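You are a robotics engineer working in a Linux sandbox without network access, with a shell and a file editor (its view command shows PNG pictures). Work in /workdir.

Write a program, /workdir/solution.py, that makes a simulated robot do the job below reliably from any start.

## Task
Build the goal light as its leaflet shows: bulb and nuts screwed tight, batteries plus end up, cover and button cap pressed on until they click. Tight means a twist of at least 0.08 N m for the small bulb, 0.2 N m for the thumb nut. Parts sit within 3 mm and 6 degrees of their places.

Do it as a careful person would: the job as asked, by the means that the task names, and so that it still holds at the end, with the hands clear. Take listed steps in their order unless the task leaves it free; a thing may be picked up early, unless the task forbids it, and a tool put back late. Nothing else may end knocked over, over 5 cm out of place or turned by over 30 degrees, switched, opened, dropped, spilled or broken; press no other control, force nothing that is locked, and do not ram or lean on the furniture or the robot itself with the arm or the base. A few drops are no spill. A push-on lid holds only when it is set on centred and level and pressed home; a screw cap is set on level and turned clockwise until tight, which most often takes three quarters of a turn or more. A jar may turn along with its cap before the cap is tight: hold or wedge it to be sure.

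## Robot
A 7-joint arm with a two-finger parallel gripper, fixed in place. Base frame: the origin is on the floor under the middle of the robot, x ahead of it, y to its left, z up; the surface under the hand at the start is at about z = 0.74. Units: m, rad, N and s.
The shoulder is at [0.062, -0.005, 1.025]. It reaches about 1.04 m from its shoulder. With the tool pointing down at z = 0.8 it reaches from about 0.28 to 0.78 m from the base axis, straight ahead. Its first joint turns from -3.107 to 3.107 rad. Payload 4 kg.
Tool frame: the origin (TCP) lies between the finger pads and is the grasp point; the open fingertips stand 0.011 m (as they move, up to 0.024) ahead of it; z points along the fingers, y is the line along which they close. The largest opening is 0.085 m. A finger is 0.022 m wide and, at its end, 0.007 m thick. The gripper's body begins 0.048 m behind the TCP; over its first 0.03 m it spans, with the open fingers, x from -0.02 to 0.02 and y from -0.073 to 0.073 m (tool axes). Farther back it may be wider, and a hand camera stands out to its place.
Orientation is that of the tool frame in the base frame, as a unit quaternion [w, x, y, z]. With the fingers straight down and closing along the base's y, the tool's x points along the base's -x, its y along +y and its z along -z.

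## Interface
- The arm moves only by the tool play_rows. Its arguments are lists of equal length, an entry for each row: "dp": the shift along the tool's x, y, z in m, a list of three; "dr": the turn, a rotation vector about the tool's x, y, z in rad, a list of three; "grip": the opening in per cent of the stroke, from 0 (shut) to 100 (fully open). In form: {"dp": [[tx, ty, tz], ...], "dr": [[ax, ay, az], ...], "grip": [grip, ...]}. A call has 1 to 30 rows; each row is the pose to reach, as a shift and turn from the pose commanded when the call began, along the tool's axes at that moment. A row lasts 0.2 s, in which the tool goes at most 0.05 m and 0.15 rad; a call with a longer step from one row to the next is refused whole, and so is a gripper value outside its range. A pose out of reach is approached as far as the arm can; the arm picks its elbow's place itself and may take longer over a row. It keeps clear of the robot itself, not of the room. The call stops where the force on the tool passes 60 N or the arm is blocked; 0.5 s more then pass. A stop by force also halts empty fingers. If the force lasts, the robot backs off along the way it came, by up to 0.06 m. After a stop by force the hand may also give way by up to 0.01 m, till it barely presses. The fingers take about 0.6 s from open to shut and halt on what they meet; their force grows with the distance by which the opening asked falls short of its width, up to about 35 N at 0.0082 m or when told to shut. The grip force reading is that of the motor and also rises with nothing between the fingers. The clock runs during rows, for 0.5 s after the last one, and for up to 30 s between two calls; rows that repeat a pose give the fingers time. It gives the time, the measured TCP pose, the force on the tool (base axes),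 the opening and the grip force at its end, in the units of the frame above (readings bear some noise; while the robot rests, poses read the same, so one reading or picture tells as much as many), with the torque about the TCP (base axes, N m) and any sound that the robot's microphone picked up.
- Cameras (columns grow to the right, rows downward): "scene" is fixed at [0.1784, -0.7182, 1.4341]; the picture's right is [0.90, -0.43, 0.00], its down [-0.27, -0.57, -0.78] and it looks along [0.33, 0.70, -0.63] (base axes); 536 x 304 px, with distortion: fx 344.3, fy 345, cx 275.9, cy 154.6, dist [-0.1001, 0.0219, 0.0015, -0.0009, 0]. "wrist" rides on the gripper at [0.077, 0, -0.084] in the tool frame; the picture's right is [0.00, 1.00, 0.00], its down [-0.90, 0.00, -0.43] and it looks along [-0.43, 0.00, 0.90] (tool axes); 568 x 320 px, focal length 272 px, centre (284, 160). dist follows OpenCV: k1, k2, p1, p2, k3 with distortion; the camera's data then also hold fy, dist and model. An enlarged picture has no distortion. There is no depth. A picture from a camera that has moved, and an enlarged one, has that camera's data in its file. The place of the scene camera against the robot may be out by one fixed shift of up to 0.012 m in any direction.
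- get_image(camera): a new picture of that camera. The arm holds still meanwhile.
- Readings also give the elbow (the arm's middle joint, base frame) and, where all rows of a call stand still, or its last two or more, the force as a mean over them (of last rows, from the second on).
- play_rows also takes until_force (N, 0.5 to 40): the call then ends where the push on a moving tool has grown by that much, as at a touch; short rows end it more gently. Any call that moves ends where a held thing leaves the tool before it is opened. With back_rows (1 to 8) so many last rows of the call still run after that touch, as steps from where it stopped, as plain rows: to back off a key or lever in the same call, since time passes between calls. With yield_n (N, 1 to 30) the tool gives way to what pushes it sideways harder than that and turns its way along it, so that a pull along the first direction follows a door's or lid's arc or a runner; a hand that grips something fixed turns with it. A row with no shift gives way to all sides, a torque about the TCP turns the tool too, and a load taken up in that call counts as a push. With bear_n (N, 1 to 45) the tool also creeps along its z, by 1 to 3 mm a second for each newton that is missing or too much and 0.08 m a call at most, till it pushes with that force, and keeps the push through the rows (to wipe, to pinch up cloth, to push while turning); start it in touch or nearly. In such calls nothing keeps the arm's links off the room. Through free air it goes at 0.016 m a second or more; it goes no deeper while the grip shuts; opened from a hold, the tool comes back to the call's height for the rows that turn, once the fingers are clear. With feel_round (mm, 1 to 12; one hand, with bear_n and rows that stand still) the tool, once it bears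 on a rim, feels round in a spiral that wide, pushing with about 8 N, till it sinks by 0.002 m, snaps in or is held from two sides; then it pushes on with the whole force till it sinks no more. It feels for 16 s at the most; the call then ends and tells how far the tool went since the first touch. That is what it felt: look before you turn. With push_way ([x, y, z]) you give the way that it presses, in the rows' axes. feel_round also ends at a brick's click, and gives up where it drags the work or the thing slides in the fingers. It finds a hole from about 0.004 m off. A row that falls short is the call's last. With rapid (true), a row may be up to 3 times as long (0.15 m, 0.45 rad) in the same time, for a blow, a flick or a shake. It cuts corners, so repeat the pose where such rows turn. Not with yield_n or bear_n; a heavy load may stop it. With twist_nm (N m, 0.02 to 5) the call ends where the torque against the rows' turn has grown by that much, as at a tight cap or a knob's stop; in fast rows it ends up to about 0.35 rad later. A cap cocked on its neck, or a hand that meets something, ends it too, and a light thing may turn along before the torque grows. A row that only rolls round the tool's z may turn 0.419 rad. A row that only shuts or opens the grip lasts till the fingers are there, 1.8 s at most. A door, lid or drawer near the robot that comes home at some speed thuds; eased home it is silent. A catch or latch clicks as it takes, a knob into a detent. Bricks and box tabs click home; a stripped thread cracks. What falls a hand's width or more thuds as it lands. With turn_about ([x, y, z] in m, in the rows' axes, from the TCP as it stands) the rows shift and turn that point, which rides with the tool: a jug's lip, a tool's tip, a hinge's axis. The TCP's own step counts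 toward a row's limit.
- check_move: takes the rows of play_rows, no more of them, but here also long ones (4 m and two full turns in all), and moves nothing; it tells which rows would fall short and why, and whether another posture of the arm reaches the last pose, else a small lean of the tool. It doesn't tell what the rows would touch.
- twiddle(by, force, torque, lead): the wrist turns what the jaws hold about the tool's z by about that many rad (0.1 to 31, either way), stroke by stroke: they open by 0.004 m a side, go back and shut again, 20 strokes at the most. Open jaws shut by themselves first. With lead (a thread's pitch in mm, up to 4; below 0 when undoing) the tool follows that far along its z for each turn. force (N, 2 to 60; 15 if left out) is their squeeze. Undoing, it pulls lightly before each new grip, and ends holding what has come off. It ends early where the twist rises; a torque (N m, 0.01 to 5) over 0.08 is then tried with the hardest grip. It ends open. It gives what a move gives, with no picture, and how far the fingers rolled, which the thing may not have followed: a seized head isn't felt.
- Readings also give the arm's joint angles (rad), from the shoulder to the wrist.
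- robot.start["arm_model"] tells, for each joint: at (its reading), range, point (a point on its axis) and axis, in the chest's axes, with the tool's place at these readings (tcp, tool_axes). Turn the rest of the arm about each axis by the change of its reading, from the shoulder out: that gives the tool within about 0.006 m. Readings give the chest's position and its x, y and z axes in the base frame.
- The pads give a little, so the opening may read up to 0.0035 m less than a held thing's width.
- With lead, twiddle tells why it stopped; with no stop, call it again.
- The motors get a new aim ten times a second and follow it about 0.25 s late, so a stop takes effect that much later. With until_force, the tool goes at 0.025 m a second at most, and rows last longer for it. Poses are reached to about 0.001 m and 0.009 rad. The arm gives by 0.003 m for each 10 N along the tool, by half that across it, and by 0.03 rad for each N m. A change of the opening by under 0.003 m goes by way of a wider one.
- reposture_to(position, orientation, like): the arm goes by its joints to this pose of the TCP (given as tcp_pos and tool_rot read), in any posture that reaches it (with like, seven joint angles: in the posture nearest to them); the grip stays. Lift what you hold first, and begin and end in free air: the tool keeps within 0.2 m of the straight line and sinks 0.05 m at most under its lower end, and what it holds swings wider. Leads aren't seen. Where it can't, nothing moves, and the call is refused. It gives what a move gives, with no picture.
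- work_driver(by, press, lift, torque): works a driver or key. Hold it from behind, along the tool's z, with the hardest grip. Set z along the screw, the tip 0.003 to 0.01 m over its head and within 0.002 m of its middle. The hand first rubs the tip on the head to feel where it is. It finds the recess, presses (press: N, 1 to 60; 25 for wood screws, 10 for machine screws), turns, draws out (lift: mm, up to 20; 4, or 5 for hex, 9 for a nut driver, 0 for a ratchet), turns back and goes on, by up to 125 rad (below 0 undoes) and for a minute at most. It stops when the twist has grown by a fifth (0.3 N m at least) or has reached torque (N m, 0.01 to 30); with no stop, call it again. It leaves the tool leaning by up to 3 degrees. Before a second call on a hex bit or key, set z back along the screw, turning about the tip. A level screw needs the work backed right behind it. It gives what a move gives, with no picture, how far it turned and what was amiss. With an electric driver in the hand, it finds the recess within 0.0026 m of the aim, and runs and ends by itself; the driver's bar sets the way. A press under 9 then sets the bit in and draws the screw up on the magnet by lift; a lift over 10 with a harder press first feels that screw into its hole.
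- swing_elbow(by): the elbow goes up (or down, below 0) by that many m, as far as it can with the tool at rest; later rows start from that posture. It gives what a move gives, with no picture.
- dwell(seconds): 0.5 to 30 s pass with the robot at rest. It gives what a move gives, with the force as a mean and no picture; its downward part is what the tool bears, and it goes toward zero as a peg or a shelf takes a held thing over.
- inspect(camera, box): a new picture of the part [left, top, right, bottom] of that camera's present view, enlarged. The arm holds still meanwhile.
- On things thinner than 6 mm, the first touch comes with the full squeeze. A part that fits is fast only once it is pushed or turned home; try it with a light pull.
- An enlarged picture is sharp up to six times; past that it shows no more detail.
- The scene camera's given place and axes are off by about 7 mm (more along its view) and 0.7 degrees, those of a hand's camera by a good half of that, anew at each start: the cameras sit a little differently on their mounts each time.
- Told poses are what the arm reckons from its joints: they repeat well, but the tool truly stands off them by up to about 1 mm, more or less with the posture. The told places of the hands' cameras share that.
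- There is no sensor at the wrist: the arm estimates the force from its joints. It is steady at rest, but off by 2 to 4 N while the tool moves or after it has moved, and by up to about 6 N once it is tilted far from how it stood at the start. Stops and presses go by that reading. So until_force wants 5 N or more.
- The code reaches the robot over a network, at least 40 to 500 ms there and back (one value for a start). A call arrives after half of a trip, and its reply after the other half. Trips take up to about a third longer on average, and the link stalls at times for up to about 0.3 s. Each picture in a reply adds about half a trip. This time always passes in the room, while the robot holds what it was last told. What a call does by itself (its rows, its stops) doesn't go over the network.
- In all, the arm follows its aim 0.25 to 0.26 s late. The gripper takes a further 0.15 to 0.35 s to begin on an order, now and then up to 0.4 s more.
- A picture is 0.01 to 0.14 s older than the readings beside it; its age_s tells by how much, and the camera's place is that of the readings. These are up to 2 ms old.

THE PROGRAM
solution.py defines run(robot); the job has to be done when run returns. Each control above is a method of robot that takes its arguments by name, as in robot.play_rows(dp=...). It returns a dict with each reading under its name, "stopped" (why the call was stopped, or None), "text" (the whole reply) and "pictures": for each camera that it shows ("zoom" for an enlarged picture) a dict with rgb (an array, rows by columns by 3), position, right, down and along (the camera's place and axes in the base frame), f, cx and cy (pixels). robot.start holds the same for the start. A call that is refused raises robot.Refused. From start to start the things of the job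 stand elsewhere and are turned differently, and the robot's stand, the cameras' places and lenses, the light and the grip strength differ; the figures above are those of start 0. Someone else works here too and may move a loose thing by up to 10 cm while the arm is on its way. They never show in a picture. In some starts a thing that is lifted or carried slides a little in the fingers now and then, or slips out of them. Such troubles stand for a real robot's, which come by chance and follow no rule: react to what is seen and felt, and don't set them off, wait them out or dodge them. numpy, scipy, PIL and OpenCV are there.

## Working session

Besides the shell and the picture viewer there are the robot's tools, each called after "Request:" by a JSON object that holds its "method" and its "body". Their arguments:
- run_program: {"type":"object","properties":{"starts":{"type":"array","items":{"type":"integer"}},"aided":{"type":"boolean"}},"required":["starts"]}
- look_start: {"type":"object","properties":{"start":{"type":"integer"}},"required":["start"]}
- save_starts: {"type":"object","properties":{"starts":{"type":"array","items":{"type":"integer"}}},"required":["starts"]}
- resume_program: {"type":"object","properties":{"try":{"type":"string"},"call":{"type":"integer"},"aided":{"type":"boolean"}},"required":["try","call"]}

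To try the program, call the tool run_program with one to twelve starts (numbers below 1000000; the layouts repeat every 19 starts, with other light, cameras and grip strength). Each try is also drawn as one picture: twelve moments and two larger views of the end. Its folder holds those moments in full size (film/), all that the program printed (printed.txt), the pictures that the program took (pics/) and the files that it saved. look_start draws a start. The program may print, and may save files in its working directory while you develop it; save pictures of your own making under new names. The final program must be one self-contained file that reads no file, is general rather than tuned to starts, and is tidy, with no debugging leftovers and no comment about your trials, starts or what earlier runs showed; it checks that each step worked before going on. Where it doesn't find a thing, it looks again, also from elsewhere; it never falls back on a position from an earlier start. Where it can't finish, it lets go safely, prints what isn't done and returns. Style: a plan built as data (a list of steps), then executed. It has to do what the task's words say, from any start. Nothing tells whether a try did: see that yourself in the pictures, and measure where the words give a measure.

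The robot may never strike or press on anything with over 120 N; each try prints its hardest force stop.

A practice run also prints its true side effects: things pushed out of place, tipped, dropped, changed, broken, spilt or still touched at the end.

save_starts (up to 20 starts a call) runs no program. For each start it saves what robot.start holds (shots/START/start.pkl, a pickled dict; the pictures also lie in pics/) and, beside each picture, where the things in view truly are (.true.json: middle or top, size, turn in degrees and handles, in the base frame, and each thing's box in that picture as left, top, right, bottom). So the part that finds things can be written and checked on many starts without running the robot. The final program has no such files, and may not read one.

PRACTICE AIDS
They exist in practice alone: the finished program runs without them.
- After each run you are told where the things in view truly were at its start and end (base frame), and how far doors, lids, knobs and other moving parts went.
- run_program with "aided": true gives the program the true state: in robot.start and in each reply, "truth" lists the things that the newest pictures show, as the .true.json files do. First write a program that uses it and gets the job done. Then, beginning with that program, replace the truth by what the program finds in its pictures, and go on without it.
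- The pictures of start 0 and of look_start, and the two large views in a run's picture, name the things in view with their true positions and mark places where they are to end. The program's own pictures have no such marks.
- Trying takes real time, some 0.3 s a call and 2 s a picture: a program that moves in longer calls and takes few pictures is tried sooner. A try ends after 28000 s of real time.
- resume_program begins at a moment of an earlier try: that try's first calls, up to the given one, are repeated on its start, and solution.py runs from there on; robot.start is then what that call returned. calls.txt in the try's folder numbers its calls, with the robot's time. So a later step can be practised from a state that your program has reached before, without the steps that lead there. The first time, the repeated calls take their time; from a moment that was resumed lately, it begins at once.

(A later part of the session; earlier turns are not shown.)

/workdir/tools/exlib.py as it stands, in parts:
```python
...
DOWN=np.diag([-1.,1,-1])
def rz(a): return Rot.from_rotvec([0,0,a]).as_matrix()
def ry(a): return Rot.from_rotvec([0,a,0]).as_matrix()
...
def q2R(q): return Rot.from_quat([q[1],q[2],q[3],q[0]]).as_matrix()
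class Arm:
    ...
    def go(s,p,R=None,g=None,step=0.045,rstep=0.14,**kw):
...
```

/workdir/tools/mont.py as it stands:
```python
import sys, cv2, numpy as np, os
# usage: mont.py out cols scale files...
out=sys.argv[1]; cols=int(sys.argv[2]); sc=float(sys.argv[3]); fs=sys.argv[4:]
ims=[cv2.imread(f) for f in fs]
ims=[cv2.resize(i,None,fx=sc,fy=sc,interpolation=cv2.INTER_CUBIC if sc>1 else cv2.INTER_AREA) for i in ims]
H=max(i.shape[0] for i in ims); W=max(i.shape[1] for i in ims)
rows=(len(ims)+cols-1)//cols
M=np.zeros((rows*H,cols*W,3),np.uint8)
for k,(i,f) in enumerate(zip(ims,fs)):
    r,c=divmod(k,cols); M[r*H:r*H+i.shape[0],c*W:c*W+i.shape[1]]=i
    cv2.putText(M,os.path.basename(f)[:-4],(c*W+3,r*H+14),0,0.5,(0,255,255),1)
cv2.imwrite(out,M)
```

View /workdir/view/a.png

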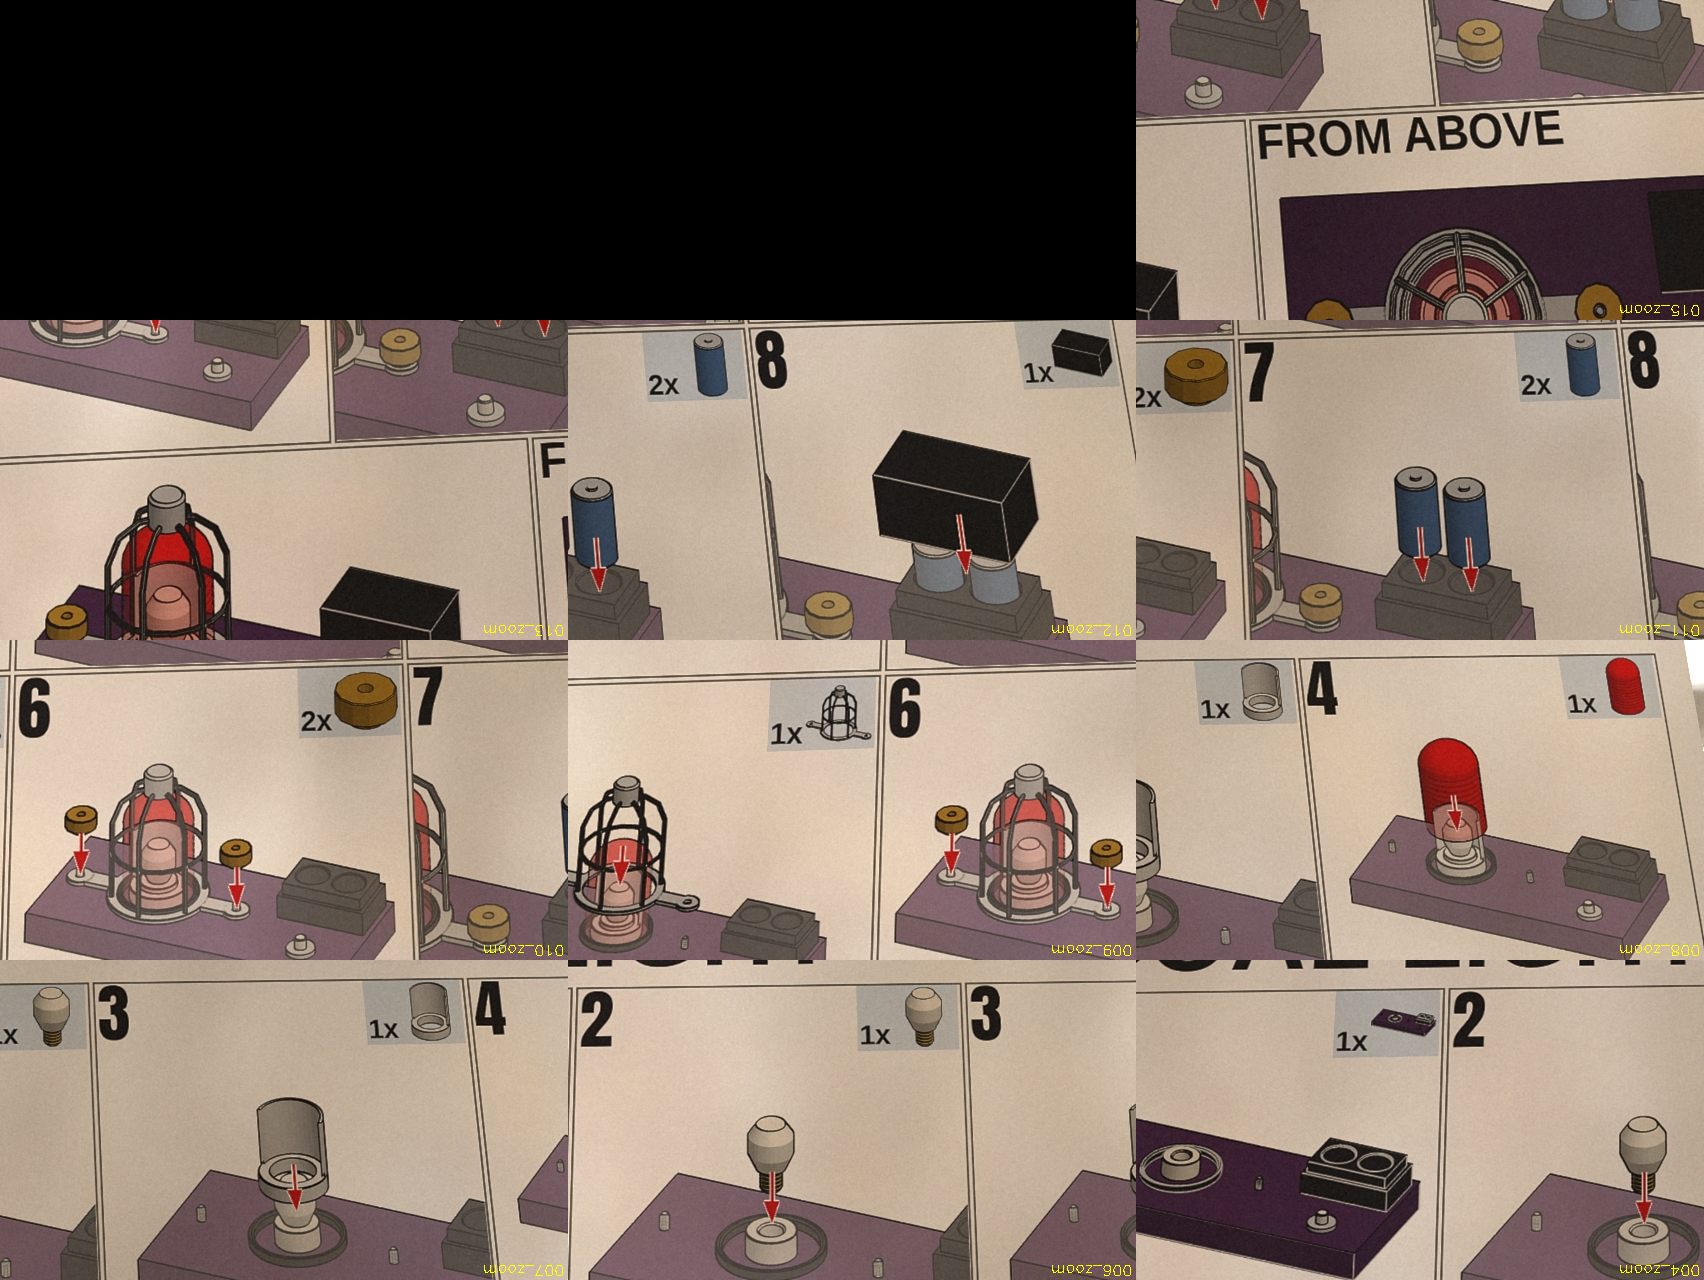

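```bash
cd /workdir; cat >> tools/exlib.py <<'E'
def proj(c,P):
    d=np.array(P)-c['position']; z=d@c['along']
    return c['cx']+c['f']*(d@c['right'])/z, c['cy']+c['f']*(d@c['down'])/z, z
CAMP=np.array([0.077,0,-0.084]); CAMR=np.array([[0,1,0],[-0.9022,0,-0.4313],[-0.4313,0,0.9022]])
def camof(a):
    R=q2R(a.last['tool_rot']); p=np.array(a.last['tcp_pos'])
    return dict(position=p+R@CAMP,right=R@CAMR[0],down=R@CAMR[1],along=R@CAMR[2],f=271.8,cx=284,cy=160)
def zoom(robot,c,P,half):
    u,v,z=proj(c,P); h=min(160,max(half*c['f']/z,320/12)); w=h*568/320
    u=np.clip(u,w,568-w); v=np.clip(v,h,320-h)
    return robot.inspect(camera='wrist',box=[int(u-w),int(v-h),int(u+w),int(v+h)])
E
cat tools/exlib.py > solution.py; cat >> solution.py <<'E'
def run(robot):
    a=Arm(robot); out=[]
    T=robot.start['truth']
    def shot(name,P,half):
        o=zoom(robot,camof(a),P,half); out.append((name,o['tcp_pos'],o['tool_rot'],o['pictures']['zoom']))
    seen=set()
    for t in T:
        if t['name'] in('bulb rest','goal light base'): continue
        P=np.array(t['centre']); half=max(t['size'])*0.7
        a.go(P*[1,1,0]+[0.07,0,0.95],DOWN)
        shot(t['name']+'_top',P,half)
        # from the side
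        yaw=0 if P[0]>0.5 else (np.pi/2 if P[1]<0 else -np.pi/2)
        R=rz(yaw)@ry(-0.5)@DOWN
        d=R@np.array([-0.30,0,0.954]); p=P-d*0.30-R@CAMP
        p[2]=max(p[2],0.90)
        a.go(p+[0,0,0.05],R); a.go(p,R)
        shot(t['name']+'_side',P,half)
        a.go(p+[0,0,0.05],R)
    for nm,P,half in (('socket',[0.57,0.04,0.775],0.045),('holder',[0.60,-0.11,0.79],0.035),('button',[0.535,-0.11,0.775],0.02),('stud1',[0.57,0.11,0.775],0.015),('stud2',[0.57,-0.03,0.775],0.015)):
        P=np.array(P)
        a.go(P*[1,1,0]+[0.07,0,0.95],DOWN); shot(nm+'_top',P,half)
        R=ry(-0.5)@DOWN
        d=R@np.array([-0.30,0,0.954]); p=P-d*0.27-R@CAMP
        p[2]=max(p[2],0.88)
        a.go(p,R); shot(nm+'_side',P,half)
    pickle.dump(out,open('close.pkl','wb'))
E
```

```text
(no output)
```

Request:
{"method": "run_program", "body": {"starts": [0], "aided": true}}

```text
start 0: the program crashed; ended at 3 s after 2 calls; force stops 0; side effects: none; picture: runs/004_start0/film.png
truly, at the start (base frame, m): lamp reflector middle [0.457, 0.15, 0.768], turned 130.0 degrees; red lens middle [0.65, 0.234, 0.786], turned 146.0 degrees; wire guard middle [0.408, 0.259, 0.798], turned -2.0 degrees; blue battery middle [0.394, -0.018, 0.765], turned -57.0 degrees; blue battery middle [0.419, -0.07, 0.765], turned 151.0 degrees; small bulb middle [0.696, 0.01, 0.764], turned -66.0 degrees; thumb nut middle [0.546, -0.294, 0.747], turned 96.0 degrees; thumb nut middle [0.458, 0.014, 0.747], turned -93.0 degrees; battery cover middle [0.634, -0.392, 0.758], turned 118.0 degrees; yellow button cap middle [0.418, -0.319, 0.749], turned 132.0 degrees; bulb rest middle [0.535, 0.185, 0.749], turned -90.0 degrees; goal light base middle [0.57, -0.013, 0.769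], turned -90.0 degrees
truly, at the end (base frame, m): lamp reflector middle [0.457, 0.15, 0.768], turned 130.0 degrees; red lens middle [0.65, 0.234, 0.786], turned 146.0 degrees; wire guard middle [0.408, 0.259, 0.798], turned -2.0 degrees; blue battery middle [0.394, -0.018, 0.765], turned -57.0 degrees; blue battery middle [0.419, -0.07, 0.765], turned 151.0 degrees; small bulb middle [0.696, 0.01, 0.764], turned -66.0 degrees; thumb nut middle [0.546, -0.294, 0.747], turned 96.0 degrees; thumb nut middle [0.458, 0.014, 0.747], turned -93.0 degrees; battery cover middle [0.634, -0.392, 0.758], turned 118.0 degrees; yellow button cap middle [0.418, -0.319, 0.749], turned 132.0 degrees; bulb rest middle [0.535, 0.185, 0.749], turned -90.0 degrees; goal light base middle [0.57, -0.013, 0.769], turned -90.0 degrees; goal light leaflet middle [0.875, -0.046, 0.873], turned -85.0 degrees
Traceback (most recent call last):
  File "solution.py", line 44, in run
    shot(t['name']+'_top',P,half)
    ~~~~^^^^^^^^^^^^^^^^^^^^^^^^^
  File "solution.py", line 38, in shot
    o=zoom(robot,camof(a),P,half); out.append((name,o['tcp_pos'],o['tool_rot'],o['pictures']['zoom']))
                                                    ~^^^^^^^^^^^
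KeyError: 'tcp_pos'
```

```bash
cd /workdir; sed -i "s/out.append((name,o\['tcp_pos'\],o\['tool_rot'\],/out.append((name,a.last['tcp_pos'],a.last['tool_rot'],/" solution.py
```

```text
(no output)
```

Request:
{"method": "run_program", "body": {"starts": [0], "aided": true}}

```text
start 0: the program ran to its end; ended at 140 s after 80 calls; force stops 0; side effects: none; picture: runs/005_start0/film.png
truly, at the start (base frame, m): lamp reflector middle [0.457, 0.15, 0.768], turned 130.0 degrees; red lens middle [0.65, 0.234, 0.786], turned 146.0 degrees; wire guard middle [0.408, 0.259, 0.798], turned -2.0 degrees; blue battery middle [0.394, -0.018, 0.765], turned -57.0 degrees; blue battery middle [0.419, -0.07, 0.765], turned 151.0 degrees; small bulb middle [0.696, 0.01, 0.764], turned -66.0 degrees; thumb nut middle [0.546, -0.294, 0.747], turned 96.0 degrees; thumb nut middle [0.458, 0.014, 0.747], turned -93.0 degrees; battery cover middle [0.634, -0.392, 0.758], turned 118.0 degrees; yellow button cap middle [0.418, -0.319, 0.749], turned 132.0 degrees; bulb rest middle [0.535, 0.185, 0.749], turned -90.0 degrees; goal light base middle [0.57, -0.013, 0.769], turned -90.0 degrees
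truly, at the end (base frame, m): red lens middle [0.65, 0.234, 0.786], turned 146.0 degrees; wire guard middle [0.408, 0.259, 0.798], turned -2.0 degrees; blue battery middle [0.394, -0.018, 0.765], turned -57.0 degrees; blue battery middle [0.419, -0.07, 0.765], turned 151.0 degrees; small bulb middle [0.696, 0.01, 0.764], turned -66.0 degrees; thumb nut middle [0.458, 0.014, 0.747], turned -93.0 degrees; battery cover middle [0.568, -0.363, 0.758], turned 119.0 degrees; yellow button cap middle [0.418, -0.319, 0.749], turned 132.0 degrees; tiny puck middle [0.535, -0.46, 0.745], turned -90.0 degrees; goalie body middle [0.546, -0.538, 0.786], turned -91.0 degrees; neck spring middle [0.551, -0.539, 0.855], turned to -0.1 degrees (shut 0.0, open 10.0); bobblehead plinth middle [0.555, -0.65, 0.752], turned -90.0 degrees; polar bear head middle [0.549, -0.765, 0.772], turned 0.0 degrees; goal light base middle [0.57, -0.013, 0.769], turned -90.0 degrees
truly, parts that move: neck spring turns from 0 (shut) to 10 (open) degrees: 0 at the start, -0.1 to 1.1 on the way, -0.1 at the end
```

```bash
cd /workdir; ls runs/005_start0; cat runs/005_start0/printed.txt; python3 - <<'E'
import pickle,cv2,os
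out=pickle.load(open('runs/005_start0/close.pkl','rb'))
os.makedirs('view/c',exist_ok=True)
for k,(n,p,q,c) in enumerate(out):
    cv2.imwrite(f"view/c/{k:02d}_{n.replace(' ','_')}.png",c['rgb'][:,:,::-1])
E
python3 tools/mont.py view/a.png 3 1.0 view/c/0*.png view/c/1[0-4]*.png;python3 tools/mont.py view/b.png 3 1.0 view/c/1[5-9]*.png view/c/2*.png
```

```text
calls.txt
close.pkl
film
film.png
pics
printed.txt
solution.py
```

View /workdir/view/a.png

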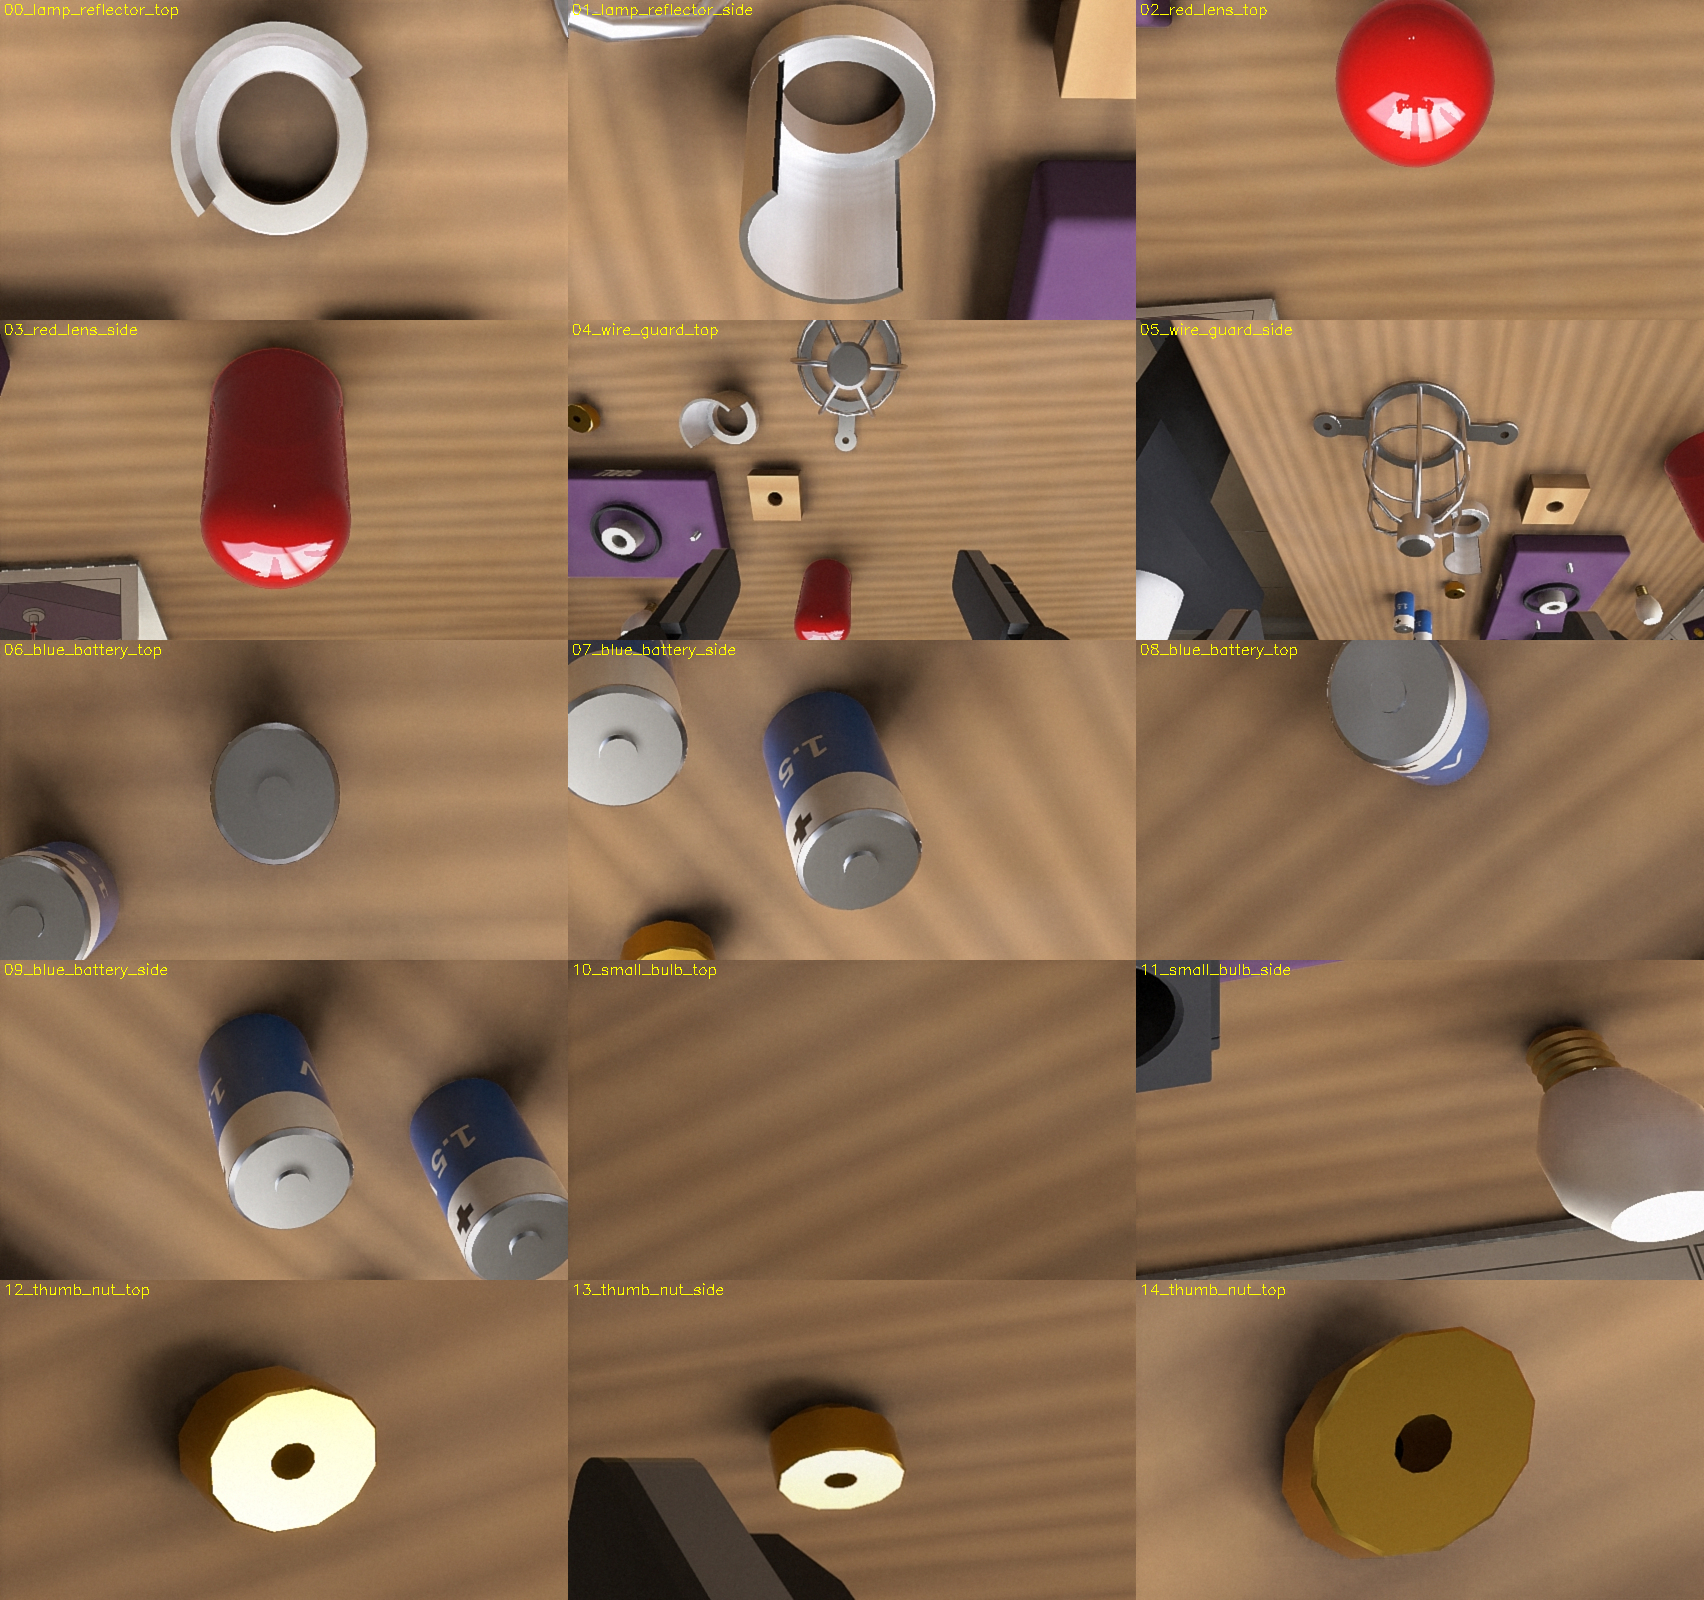

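View /workdir/view/b.png

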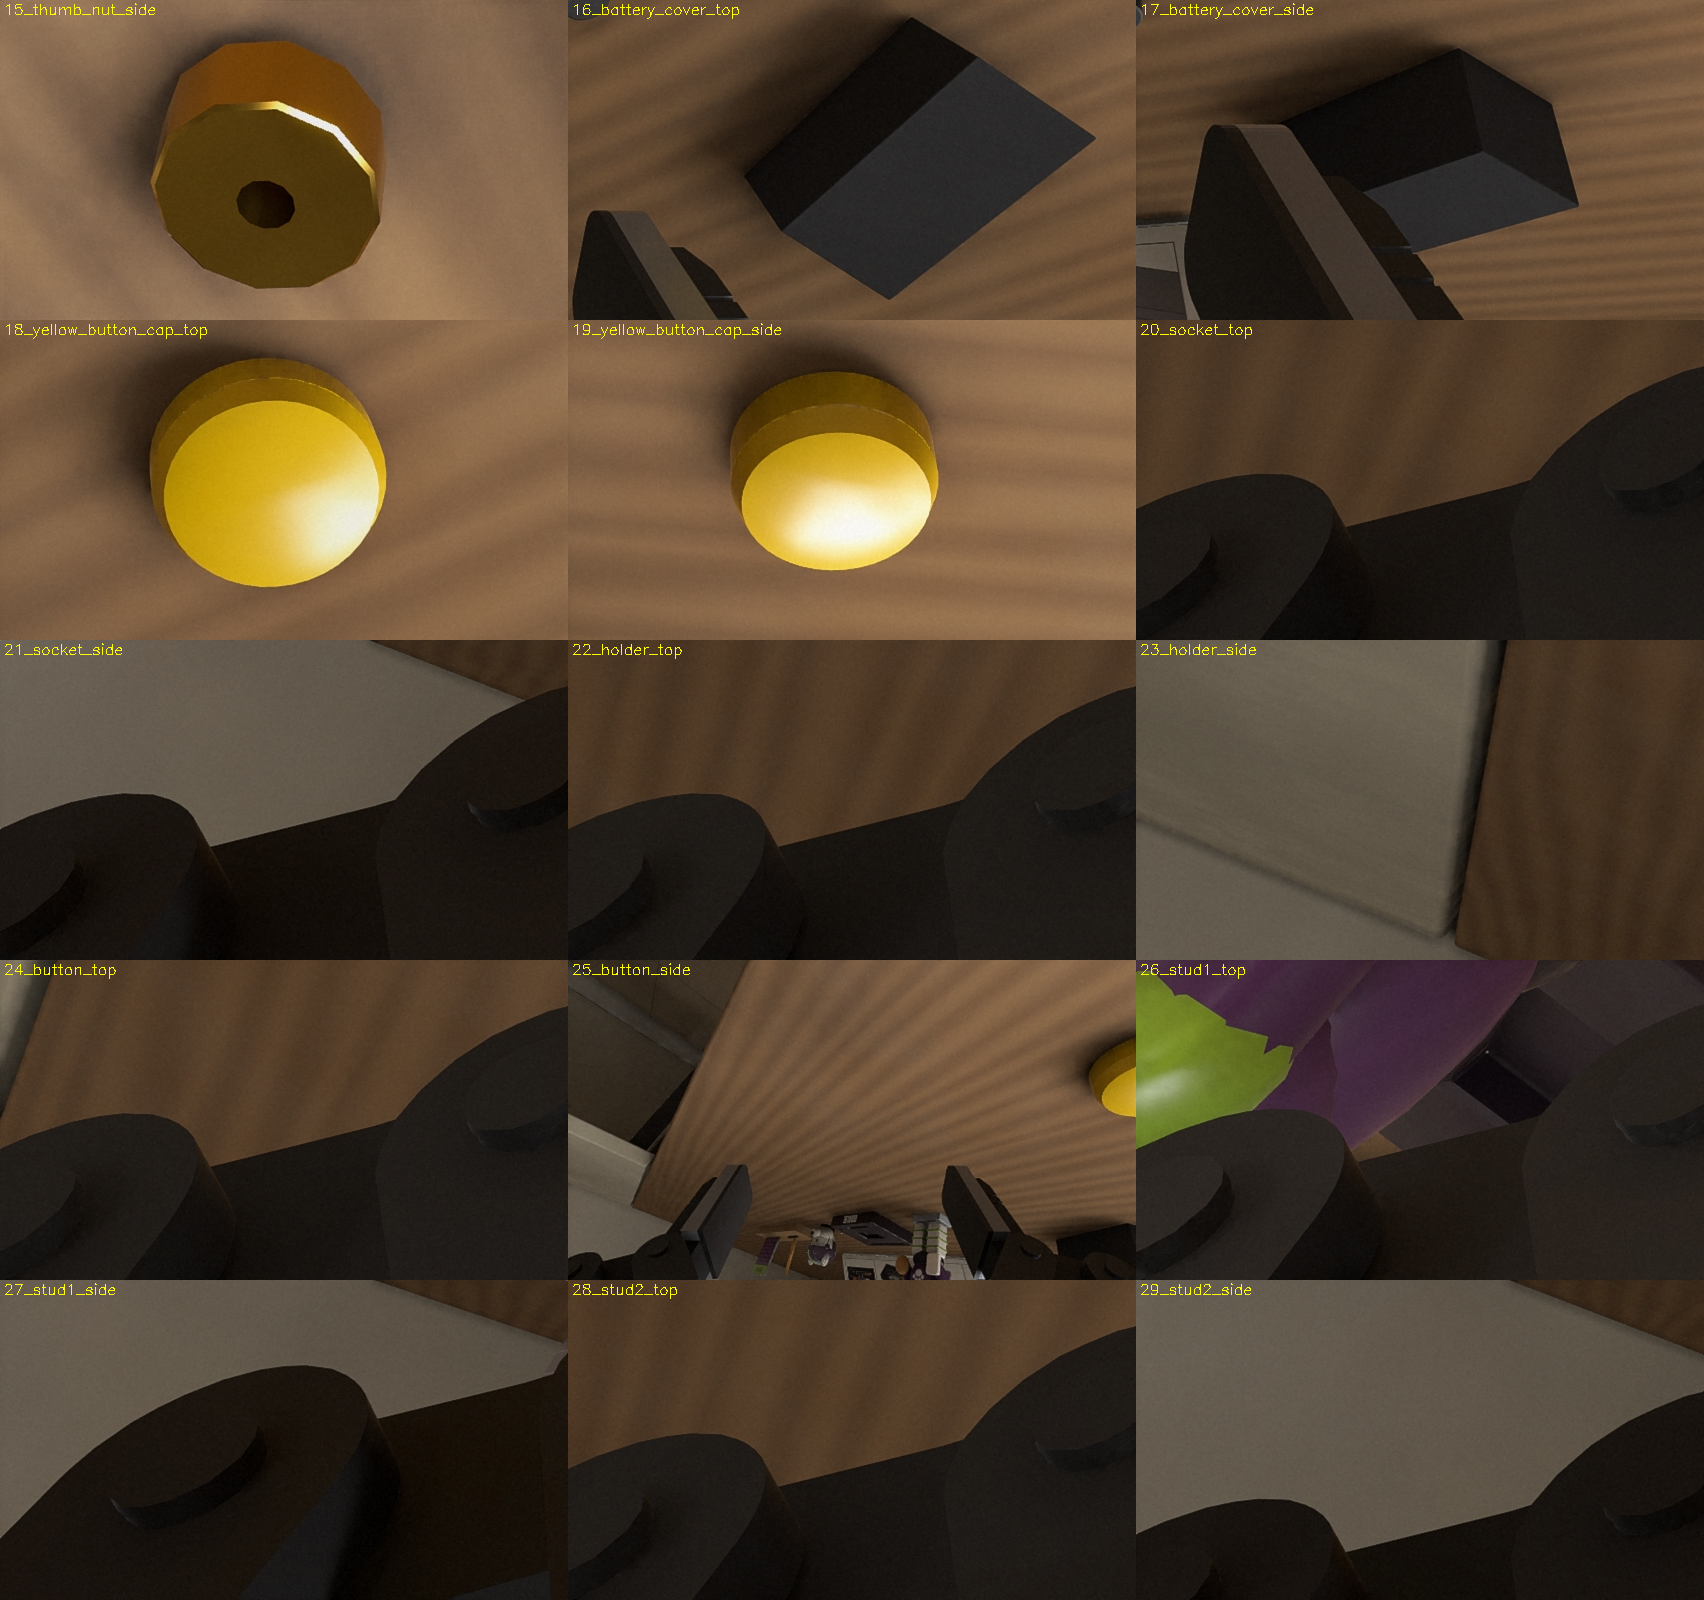

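```bash
cd /workdir; python3 - <<'E'
import pickle,numpy as np
from scipy.spatial.transform import Rotation as Rot
out=pickle.load(open('runs/005_start0/close.pkl','rb'))
for k,(n,p,q,c) in enumerate(out):
    R=Rot.from_quat([*q[1:],q[0]]).as_matrix()@np.diag([-1,1,-1])
    print(k,n,p,np.degrees(Rot.from_matrix(R).as_euler('ZYX')).round(1),c['f'],c['cx'],c['cy'])
E
cat runs/005_start0/calls.txt | head -30
```

```text
0 lamp reflector_top [0.5271, 0.1496, 0.9497] [0.  0.1 0.1] 996.0 285.8 586.3
1 lamp reflector_side [0.457, 0.2592, 0.9388] [-90.  -28.7  -0.1] 1215.6 286.2 332.2
2 red lens_top [0.7182, 0.2334, 0.9499] [ 0.2 -0.3  0.2] 563.4 284.0 331.7
3 red lens_side [0.5413, 0.2343, 0.9569] [  0.  -28.8   0. ] 737.1 285.4 265.8
4 wire guard_top [0.4777, 0.2594, 0.9499] [ 0.2 -0.2 -0.1] 303.9 284.0 178.9
5 wire guard_side [0.4077, 0.367, 0.9689] [-89.8 -28.8  -0.2] 417.3 284.0 221.4
6 blue battery_top [0.4645, -0.0184, 0.9499] [ 0.1 -0.1  0.2] 1118.7 288.1 658.6
7 blue battery_side [0.4109, -0.0901, 0.9232] [ 54.5 -18.3   5.9] 1191.5 110.8 359.5
8 blue battery_top [0.5219, -0.0944, 0.9175] [-33.7   5.7 -10.5] 1015.7 317.6 597.9
9 blue battery_side [0.413, -0.141, 0.9241] [ 44.4 -14.7   5.8] 1225.0 153.3 297.5
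10 small bulb_top [0.7113, -0.2214, 0.8815] [-24.5   4.4  -6.9] 738.7 -203.8 434.8
11 small bulb_side [0.5478, -0.1483, 0.8805] [-20.7 -23.7  -7.6] 1057.4 -536.9 109.4
12 thumb nut_top [0.4524, -0.4349, 0.9313] [-24.3   4.8  -7. ] 1625.1 -837.1 145.1
13 thumb nut_side [0.2871, -0.3628, 0.9139] [-20.8 -24.   -7.7] 1641.1 -561.3 -96.6
14 thumb nut_top [0.4967, -0.1198, 0.9003] [-24.5   4.5  -7.3] 1625.1 -699.5 952.2
15 thumb nut_side [0.4736, 0.0062, 0.8607] [-111.4  -35.7   -5.4] 1425.8 362.7 755.4
16 battery cover_top [0.4925, -0.5129, 0.9345] [-31.4   1.7  -9.2] 787.7 -255.0 78.9
17 battery cover_side [0.3377, -0.4232, 0.9186] [-26.4 -26.5 -10.5] 1115.1 -319.1 -61.5
18 yellow button cap_top [0.3453, -0.3396, 0.9285] [-31.3   1.5  -9.5] 1608.2 -189.3 94.9
19 yellow button cap_side [0.278, -0.363, 0.8994] [ 6.3 -4.8 -0.8] 1610.7 127.0 -260.7
20 socket_top [0.578, -0.4739, 0.8151] [-51.    2.2 -14.8] 1610.7 1683.0 -628.1
21 socket_side [0.4735, -0.3555, 0.7974] [-43.2 -25.5 -16.6] 1610.7 1683.0 -628.1
22 holder_top [0.4845, -0.5796, 0.8494] [-50.8   0.9 -15. ] 1610.7 1683.0 -628.1
23 holder_side [0.3835, -0.4593, 0.8434] [-42.5 -27.1 -16.9] 1641.1 1714.7 -150.9
24 button_top [0.4435, -0.5286, 0.85] [-50.5   1.2 -14.8] 1610.7 1683.0 -628.1
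25 button_side [0.339, -0.4108, 0.8298] [-42.9 -27.  -16.7] 271.8 284.0 160.0
26 stud1_top [0.6289, -0.4186, 0.7962] [-50.5   0.4 -14.4] 1610.7 1683.0 -628.1
27 stud1_side [0.5321, -0.3065, 0.7873] [-43.6 -28.  -15.2] 1610.7 1683.0 -628.1
28 stud2_top [0.5257, -0.5065, 0.8289] [-50.6   1.  -14.8] 1610.7 1683.0 -628.1
29 stud2_side [0.4206, -0.3894, 0.8089] [-42.8 -26.9 -16.5] 1610.7 1683.0 -563.0
1 1.9 s play_rows
2 2.3 s inspect
3 6.0 s play_rows
4 7.4 s play_rows
5 7.8 s inspect
6 9.5 s play_rows
7 13.2 s play_rows
8 13.6 s inspect
9 16.8 s play_rows
10 18.4 s play_rows
11 18.8 s inspect
12 20.4 s play_rows
13 22.1 s play_rows
14 22.6 s inspect
15 26.1 s play_rows
16 27.5 s play_rows
17 28.0 s inspect
18 29.5 s play_rows
19 33.0 s play_rows
20 33.4 s inspect
21 36.6 s play_rows
22 38.0 s play_rows
23 38.4 s inspect
24 39.9 s play_rows
25 43.2 s play_rows
26 43.8 s inspect
27 47.3 s play_rows
28 48.7 s play_rows
29 49.2 s inspect
30 50.8 s play_rows
```

View /workdir/runs/005_start0/film.png

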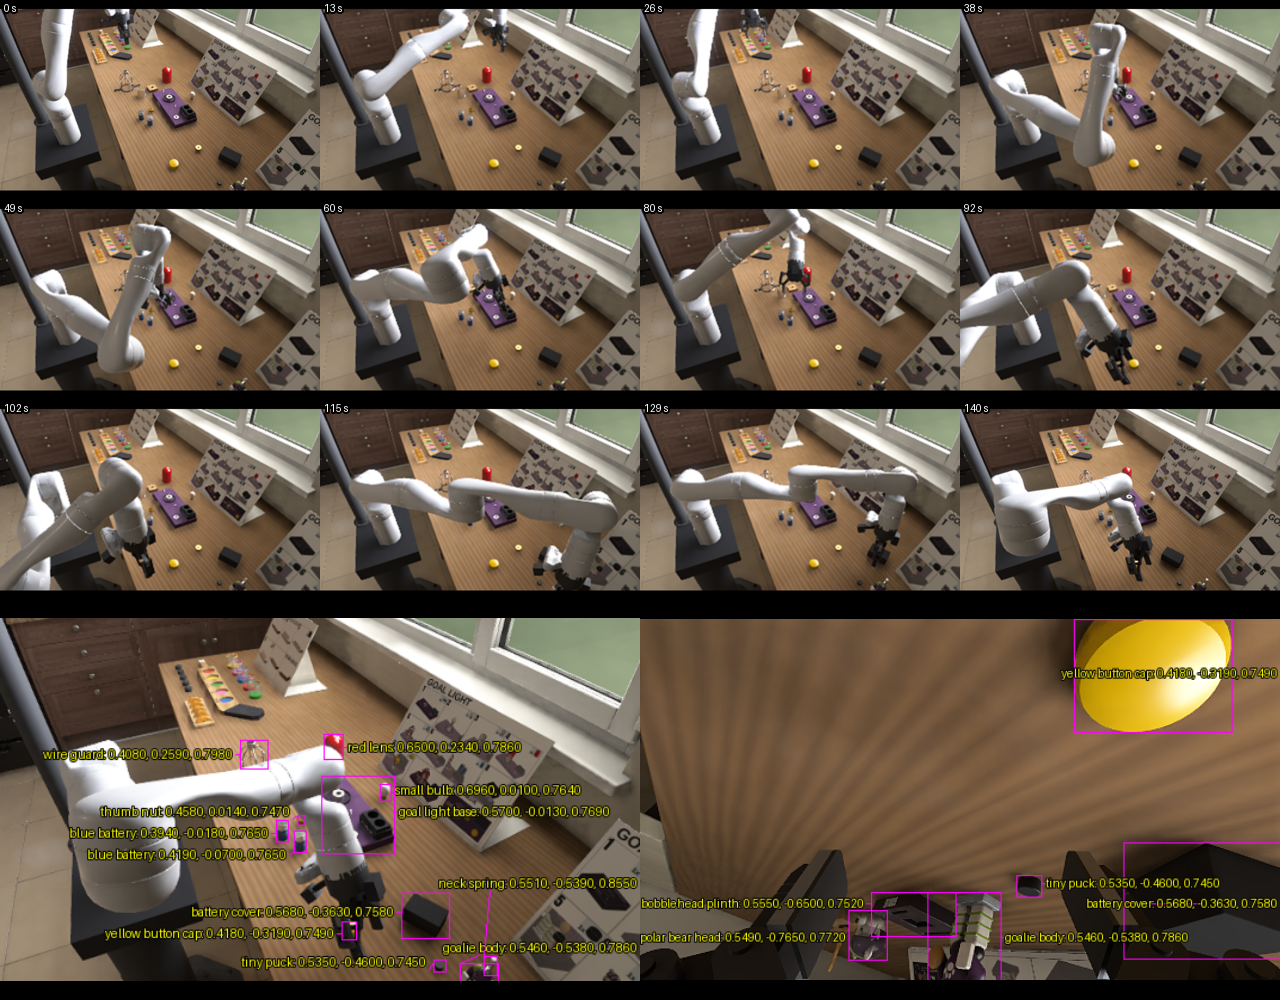

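```bash
cd /workdir; cat > tools/exlib.py <<'E'
import numpy as np, cv2, pickle
from scipy.spatial.transform import Rotation as Rot
DOWN=np.diag([-1.,1,-1]); PI=np.pi
def rz(a): return Rot.from_rotvec([0,0,a]).as_matrix()
def ry(a): return Rot.from_rotvec([0,a,0]).as_matrix()
def rx(a): return Rot.from_rotvec([a,0,0]).as_matrix()
def q2R(q): return Rot.from_quat([q[1],q[2],q[3],q[0]]).as_matrix()
def R2q(R): q=Rot.from_matrix(R).as_quat(); return [q[3],q[0],q[1],q[2]]
def ori(yaw,pitch=0): return rz(yaw)@ry(-pitch)@DOWN
CAMP=np.array([0.077,0,-0.084]); CAMR=np.array([[0,1,0],[-0.9022,0,-0.4313],[-0.4313,0,0.9022]])
class Arm:
    def __init__(s,robot):
        s.r=robot; s.g=100; s.take(robot.start); s.log=[]
    def take(s,o):
        s.last=o; s.p=np.array(o['tcp_pos']); s.R=q2R(o['tool_rot']); s.q=np.array(o['joint angles'])
        return o
    def home(s,p,yaw=PI):
        az=np.arctan2(p[1],p[0])
        return s.take(s.r.reposture_to(position=list(p),orientation=R2q(ori(yaw)),like=[az,0.4,0,1.4,0,1.3,yaw-az-PI]))
    def go(s,p,R=None,g=None,step=0.045,rstep=0.14,**kw):
        p=np.array(p,float); R=s.R if R is None else R; g=s.g if g is None else g
        dp=s.R.T@(p-s.p); dr=Rot.from_matrix(s.R.T@R).as_rotvec()
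        n=max(1,int(np.ceil(max(np.linalg.norm(dp)/step,np.linalg.norm(dr)/rstep))))
        assert n<=30
        o=s.take(s.r.play_rows(dp=[(dp*(i+1)/n).tolist() for i in range(n)],dr=[(dr*(i+1)/n).tolist() for i in range(n)],grip=[g]*n,**kw))
        s.g=g
        print('go',p.round(4),'err mm',((s.p-p)*1e3).round(1),'mrad',(Rot.from_matrix(s.R@R.T).as_rotvec()*1e3).round(0),'q',s.q.round(2),'F',o['force'],o['stopped'] or '')
        return o
    def cam(s):
        return dict(position=s.p+s.R@CAMP,right=s.R@CAMR[0],down=s.R@CAMR[1],along=s.R@CAMR[2],f=271.8,cx=284,cy=160)
    def shot(s,name,P=None,half=None):
        if P is None: c=s.r.get_image(camera='wrist')['pictures']['wrist']
        else:
            u,v,z=proj(s.cam(),P); h=min(160,max(half*271.8/z,320/12)); w=h*568/320
            u=np.clip(u,w,568-w); v=np.clip(v,h,320-h)
            c=s.r.inspect(camera='wrist',box=[int(u-w),int(v-h),int(u+w),int(v+h)])['pictures']['zoom']
        s.log.append((name,s.last['tcp_pos'],s.last['tool_rot'],c)); return c
    def aim(s,P,R,dist,ray=(-0.30,0,0.954)):
        return np.array(P)-R@np.array(ray)*dist-R@CAMP
def proj(c,P):
    d=np.array(P)-c['position']; z=d@c['along']
    return c['cx']+c['f']*(d@c['right'])/z, c['cy']+c['f']*(d@c['down'])/z, z
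E
cat tools/exlib.py > solution.py; cat >> solution.py <<'E'
def run(robot):
    a=Arm(robot)
    o=a.home([0.45,0.0,1.1]); print(o['text'])
    a.shot('over')
    a.go([0.45,0.0,1.2],ori(PI)); a.shot('over')
    a.go([0.6,0.0,1.2],ori(PI)); a.shot('over')
    a.go([0.55,0.0,1.1],ori(PI))
    F=(('socket',[0.57,0.04,0.775],0.045),('holder',[0.60,-0.11,0.79],0.045),('button',[0.535,-0.11,0.775],0.02),('stud1',[0.57,0.11,0.775],0.015),('stud2',[0.57,-0.03,0.775],0.015))
    for yaw,pitch,dist in ((PI,0,0.26),(PI/2,0,0.26),(PI/2,0.6,0.30),(PI,0.0,0.33),(1.5*PI,0,0.26),(1.5*PI,0.6,0.3)):
        R=ori(yaw,pitch)
        for nm,P,half in F:
            p=a.aim(P,R,dist)
            a.go(p,R)
            if nm=='socket': a.go(p,R); a.go(p,R)
            a.shot(nm,P,half)
    pickle.dump(a.log,open('close.pkl','wb'))
E
```

```text
(no output)
```

Request:
{"method": "run_program", "body": {"starts": [0], "aided": true}}

```text
start 0: the program ran to its end; ended at 117 s after 79 calls; force stops 0; side effects: none; picture: runs/006_start0/film.png
truly, at the start (base frame, m): lamp reflector middle [0.457, 0.15, 0.768], turned 130.0 degrees; red lens middle [0.65, 0.234, 0.786], turned 146.0 degrees; wire guard middle [0.408, 0.259, 0.798], turned -2.0 degrees; blue battery middle [0.394, -0.018, 0.765], turned -57.0 degrees; blue battery middle [0.419, -0.07, 0.765], turned 151.0 degrees; small bulb middle [0.696, 0.01, 0.764], turned -66.0 degrees; thumb nut middle [0.546, -0.294, 0.747], turned 96.0 degrees; thumb nut middle [0.458, 0.014, 0.747], turned -93.0 degrees; battery cover middle [0.634, -0.392, 0.758], turned 118.0 degrees; yellow button cap middle [0.418, -0.319, 0.749], turned 132.0 degrees; bulb rest middle [0.535, 0.185, 0.749], turned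 -90.0 degrees; goal light base middle [0.57, -0.013, 0.769], turned -90.0 degrees
truly, at the end (base frame, m): lamp reflector middle [0.457, 0.15, 0.768], turned 130.0 degrees; red lens middle [0.65, 0.234, 0.786], turned 146.0 degrees; wire guard middle [0.408, 0.259, 0.798], turned -2.0 degrees; blue battery middle [0.394, -0.018, 0.765], turned -57.0 degrees; blue battery middle [0.419, -0.07, 0.765], turned 151.0 degrees; small bulb middle [0.696, 0.01, 0.764], turned -66.0 degrees; thumb nut middle [0.546, -0.294, 0.747], turned 96.0 degrees; thumb nut middle [0.458, 0.014, 0.747], turned -93.0 degrees; battery cover middle [0.634, -0.392, 0.758], turned 118.0 degrees; yellow button cap middle [0.418, -0.319, 0.749], turned 132.0 degrees; bulb rest middle [0.535, 0.185, 0.749], turned -90.0 degrees; goal light base middle [0.57, -0.013, 0.769], turned -90.0 degrees; goal light leaflet middle [0.875, -0.046, 0.873], turned -85.0 degrees
truly, parts that move: neck spring turns from 0 (shut) to 10 (open) degrees: 0 at the start, 0 to 0 on the way, 0 at the end
4  0.2] mrad [-4.  4. -2.] q [-0.07  0.59 -0.26  1.2   0.15  1.38 -0.18] F [0.7, 0.3, -0.9] 
go [ 0.622  -0.11    1.0208] err mm [0.6 1.  1.2] mrad [-2. -8.  0.] q [-0.3   0.67 -0.23  0.99  0.14  1.49  0.11] F [-1.7, 1.4, 1.9] 
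go [ 0.557  -0.11    1.0058] err mm [ 0.  -1.2 -1.4] mrad [4. 6. 0.] q [-0.36  0.53 -0.24  1.3   0.12  1.33  0.13] F [-0.2, 2.0, 1.1] 
go [0.592  0.11   1.0058] err mm [0.7 0.  0.2] mrad [-6. -2. -4.] q [ 0.06  0.61 -0.28  1.16  0.17  1.39 -0.32] F [0.1, 1.6, -0.4] 
go [ 0.592  -0.03    1.0058] err mm [-0.4 -0.6 -0.9] mrad [ 2. -4.  6.] q [-0.2   0.58 -0.26  1.21  0.14  1.36 -0.04] F [0.0, 1.8, 1.3] 
go [0.57  0.041 0.939] err mm [0.6 0.2 0.6] mrad [ 3.  6. -3.] q [-0.29  0.66 -0.64  1.41  0.4   1.21  1.18] F [-2.1, 1.6, 0.0] 
go [0.57  0.041 0.939] err mm [0.5 0.6 0.3] mrad [-0. -3. -3.] q [-0.28  0.65 -0.64  1.42  0.4   1.2   1.17] F [-0.5, 1.1, 0.1] 
go [0.57  0.041 0.939] err mm [ 0.  -0.3  0.1] mrad [-0. -3. -3.] q [-0.29  0.65 -0.64  1.42  0.4   1.19  1.17] F [-1.4, 0.3, 0.5] 
go [ 0.6   -0.109  0.954] err mm [ 0.1  1.8 -0.1] mrad [0. 3. 7.] q [-0.51  0.73 -0.61  1.23  0.41  1.31  1.49] F [-0.7, 2.0, -0.2] 
go [ 0.535 -0.109  0.939] err mm [-0.6 -0.3  0.1] mrad [-4.  1. -3.] q [-0.63  0.61 -0.66  1.51  0.4   1.16  1.46] F [-0.5, 2.5, -0.6] 
go [0.57  0.111 0.939] err mm [-0.7 -0.2  0.2] mrad [ 6. -0.  0.] q [-0.14  0.67 -0.63  1.38  0.4   1.21  1.05] F [0.9, 1.2, 0.5] 
go [ 0.57  -0.029  0.939] err mm [ 0.4 -0.6  0.7] mrad [ 4. -1. -1.] q [-0.43  0.66 -0.65  1.42  0.4   1.2   1.31] F [-1.1, 1.2, 1.4] 
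go [0.57   0.1649 0.9345] err mm [ 0.4 -0.9 -1.4] mrad [-5. -5. -1.] q [ 0.42  0.9  -0.38  1.06  0.74  1.67  0.75] F [-2.5, -0.6, -0.3] 
go [0.57   0.1649 0.9345] err mm [-1.   0.9  0.8] mrad [-2.  4. -1.] q [ 0.42  0.9  -0.38  1.05  0.73  1.68  0.75] F [-2.0, 0.6, -1.8] 
go [0.57   0.1649 0.9345] err mm [ 0.4  0.3 -0.7] mrad [-2.  4. -1.] q [ 0.42  0.9  -0.38  1.05  0.73  1.68  0.76] F [-2.3, 1.6, 0.3] 
go [0.6    0.0149 0.9495] err mm [1.  0.2 0.2] mrad [ 4. -2.  7.] q [ 0.14  0.78 -0.38  1.24  0.8   1.51  0.92] F [-0.8, 0.8, 0.8] 
go [0.535  0.0149 0.9345] err mm [-0.2  0.1  0.2] mrad [ 0. -0.  0.] q [ 0.14  0.68 -0.39  1.51  0.77  1.41  0.78] F [-1.8, 0.0, 0.6] 
go [0.57   0.2349 0.9345] err mm [ 0.3 -0.5 -1.1] mrad [-3.  5. -4.] q [ 0.55  1.01 -0.36  0.81  0.72  1.81  0.76] F [-0.7, 2.1, -0.3] 
go [0.57   0.0949 0.9345] err mm [0.6 0.9 0.3] mrad [ 1. -6.  6.] q [ 0.29  0.81 -0.39  1.24  0.76  1.56  0.78] F [-1.3, 0.2, 0.8]
```

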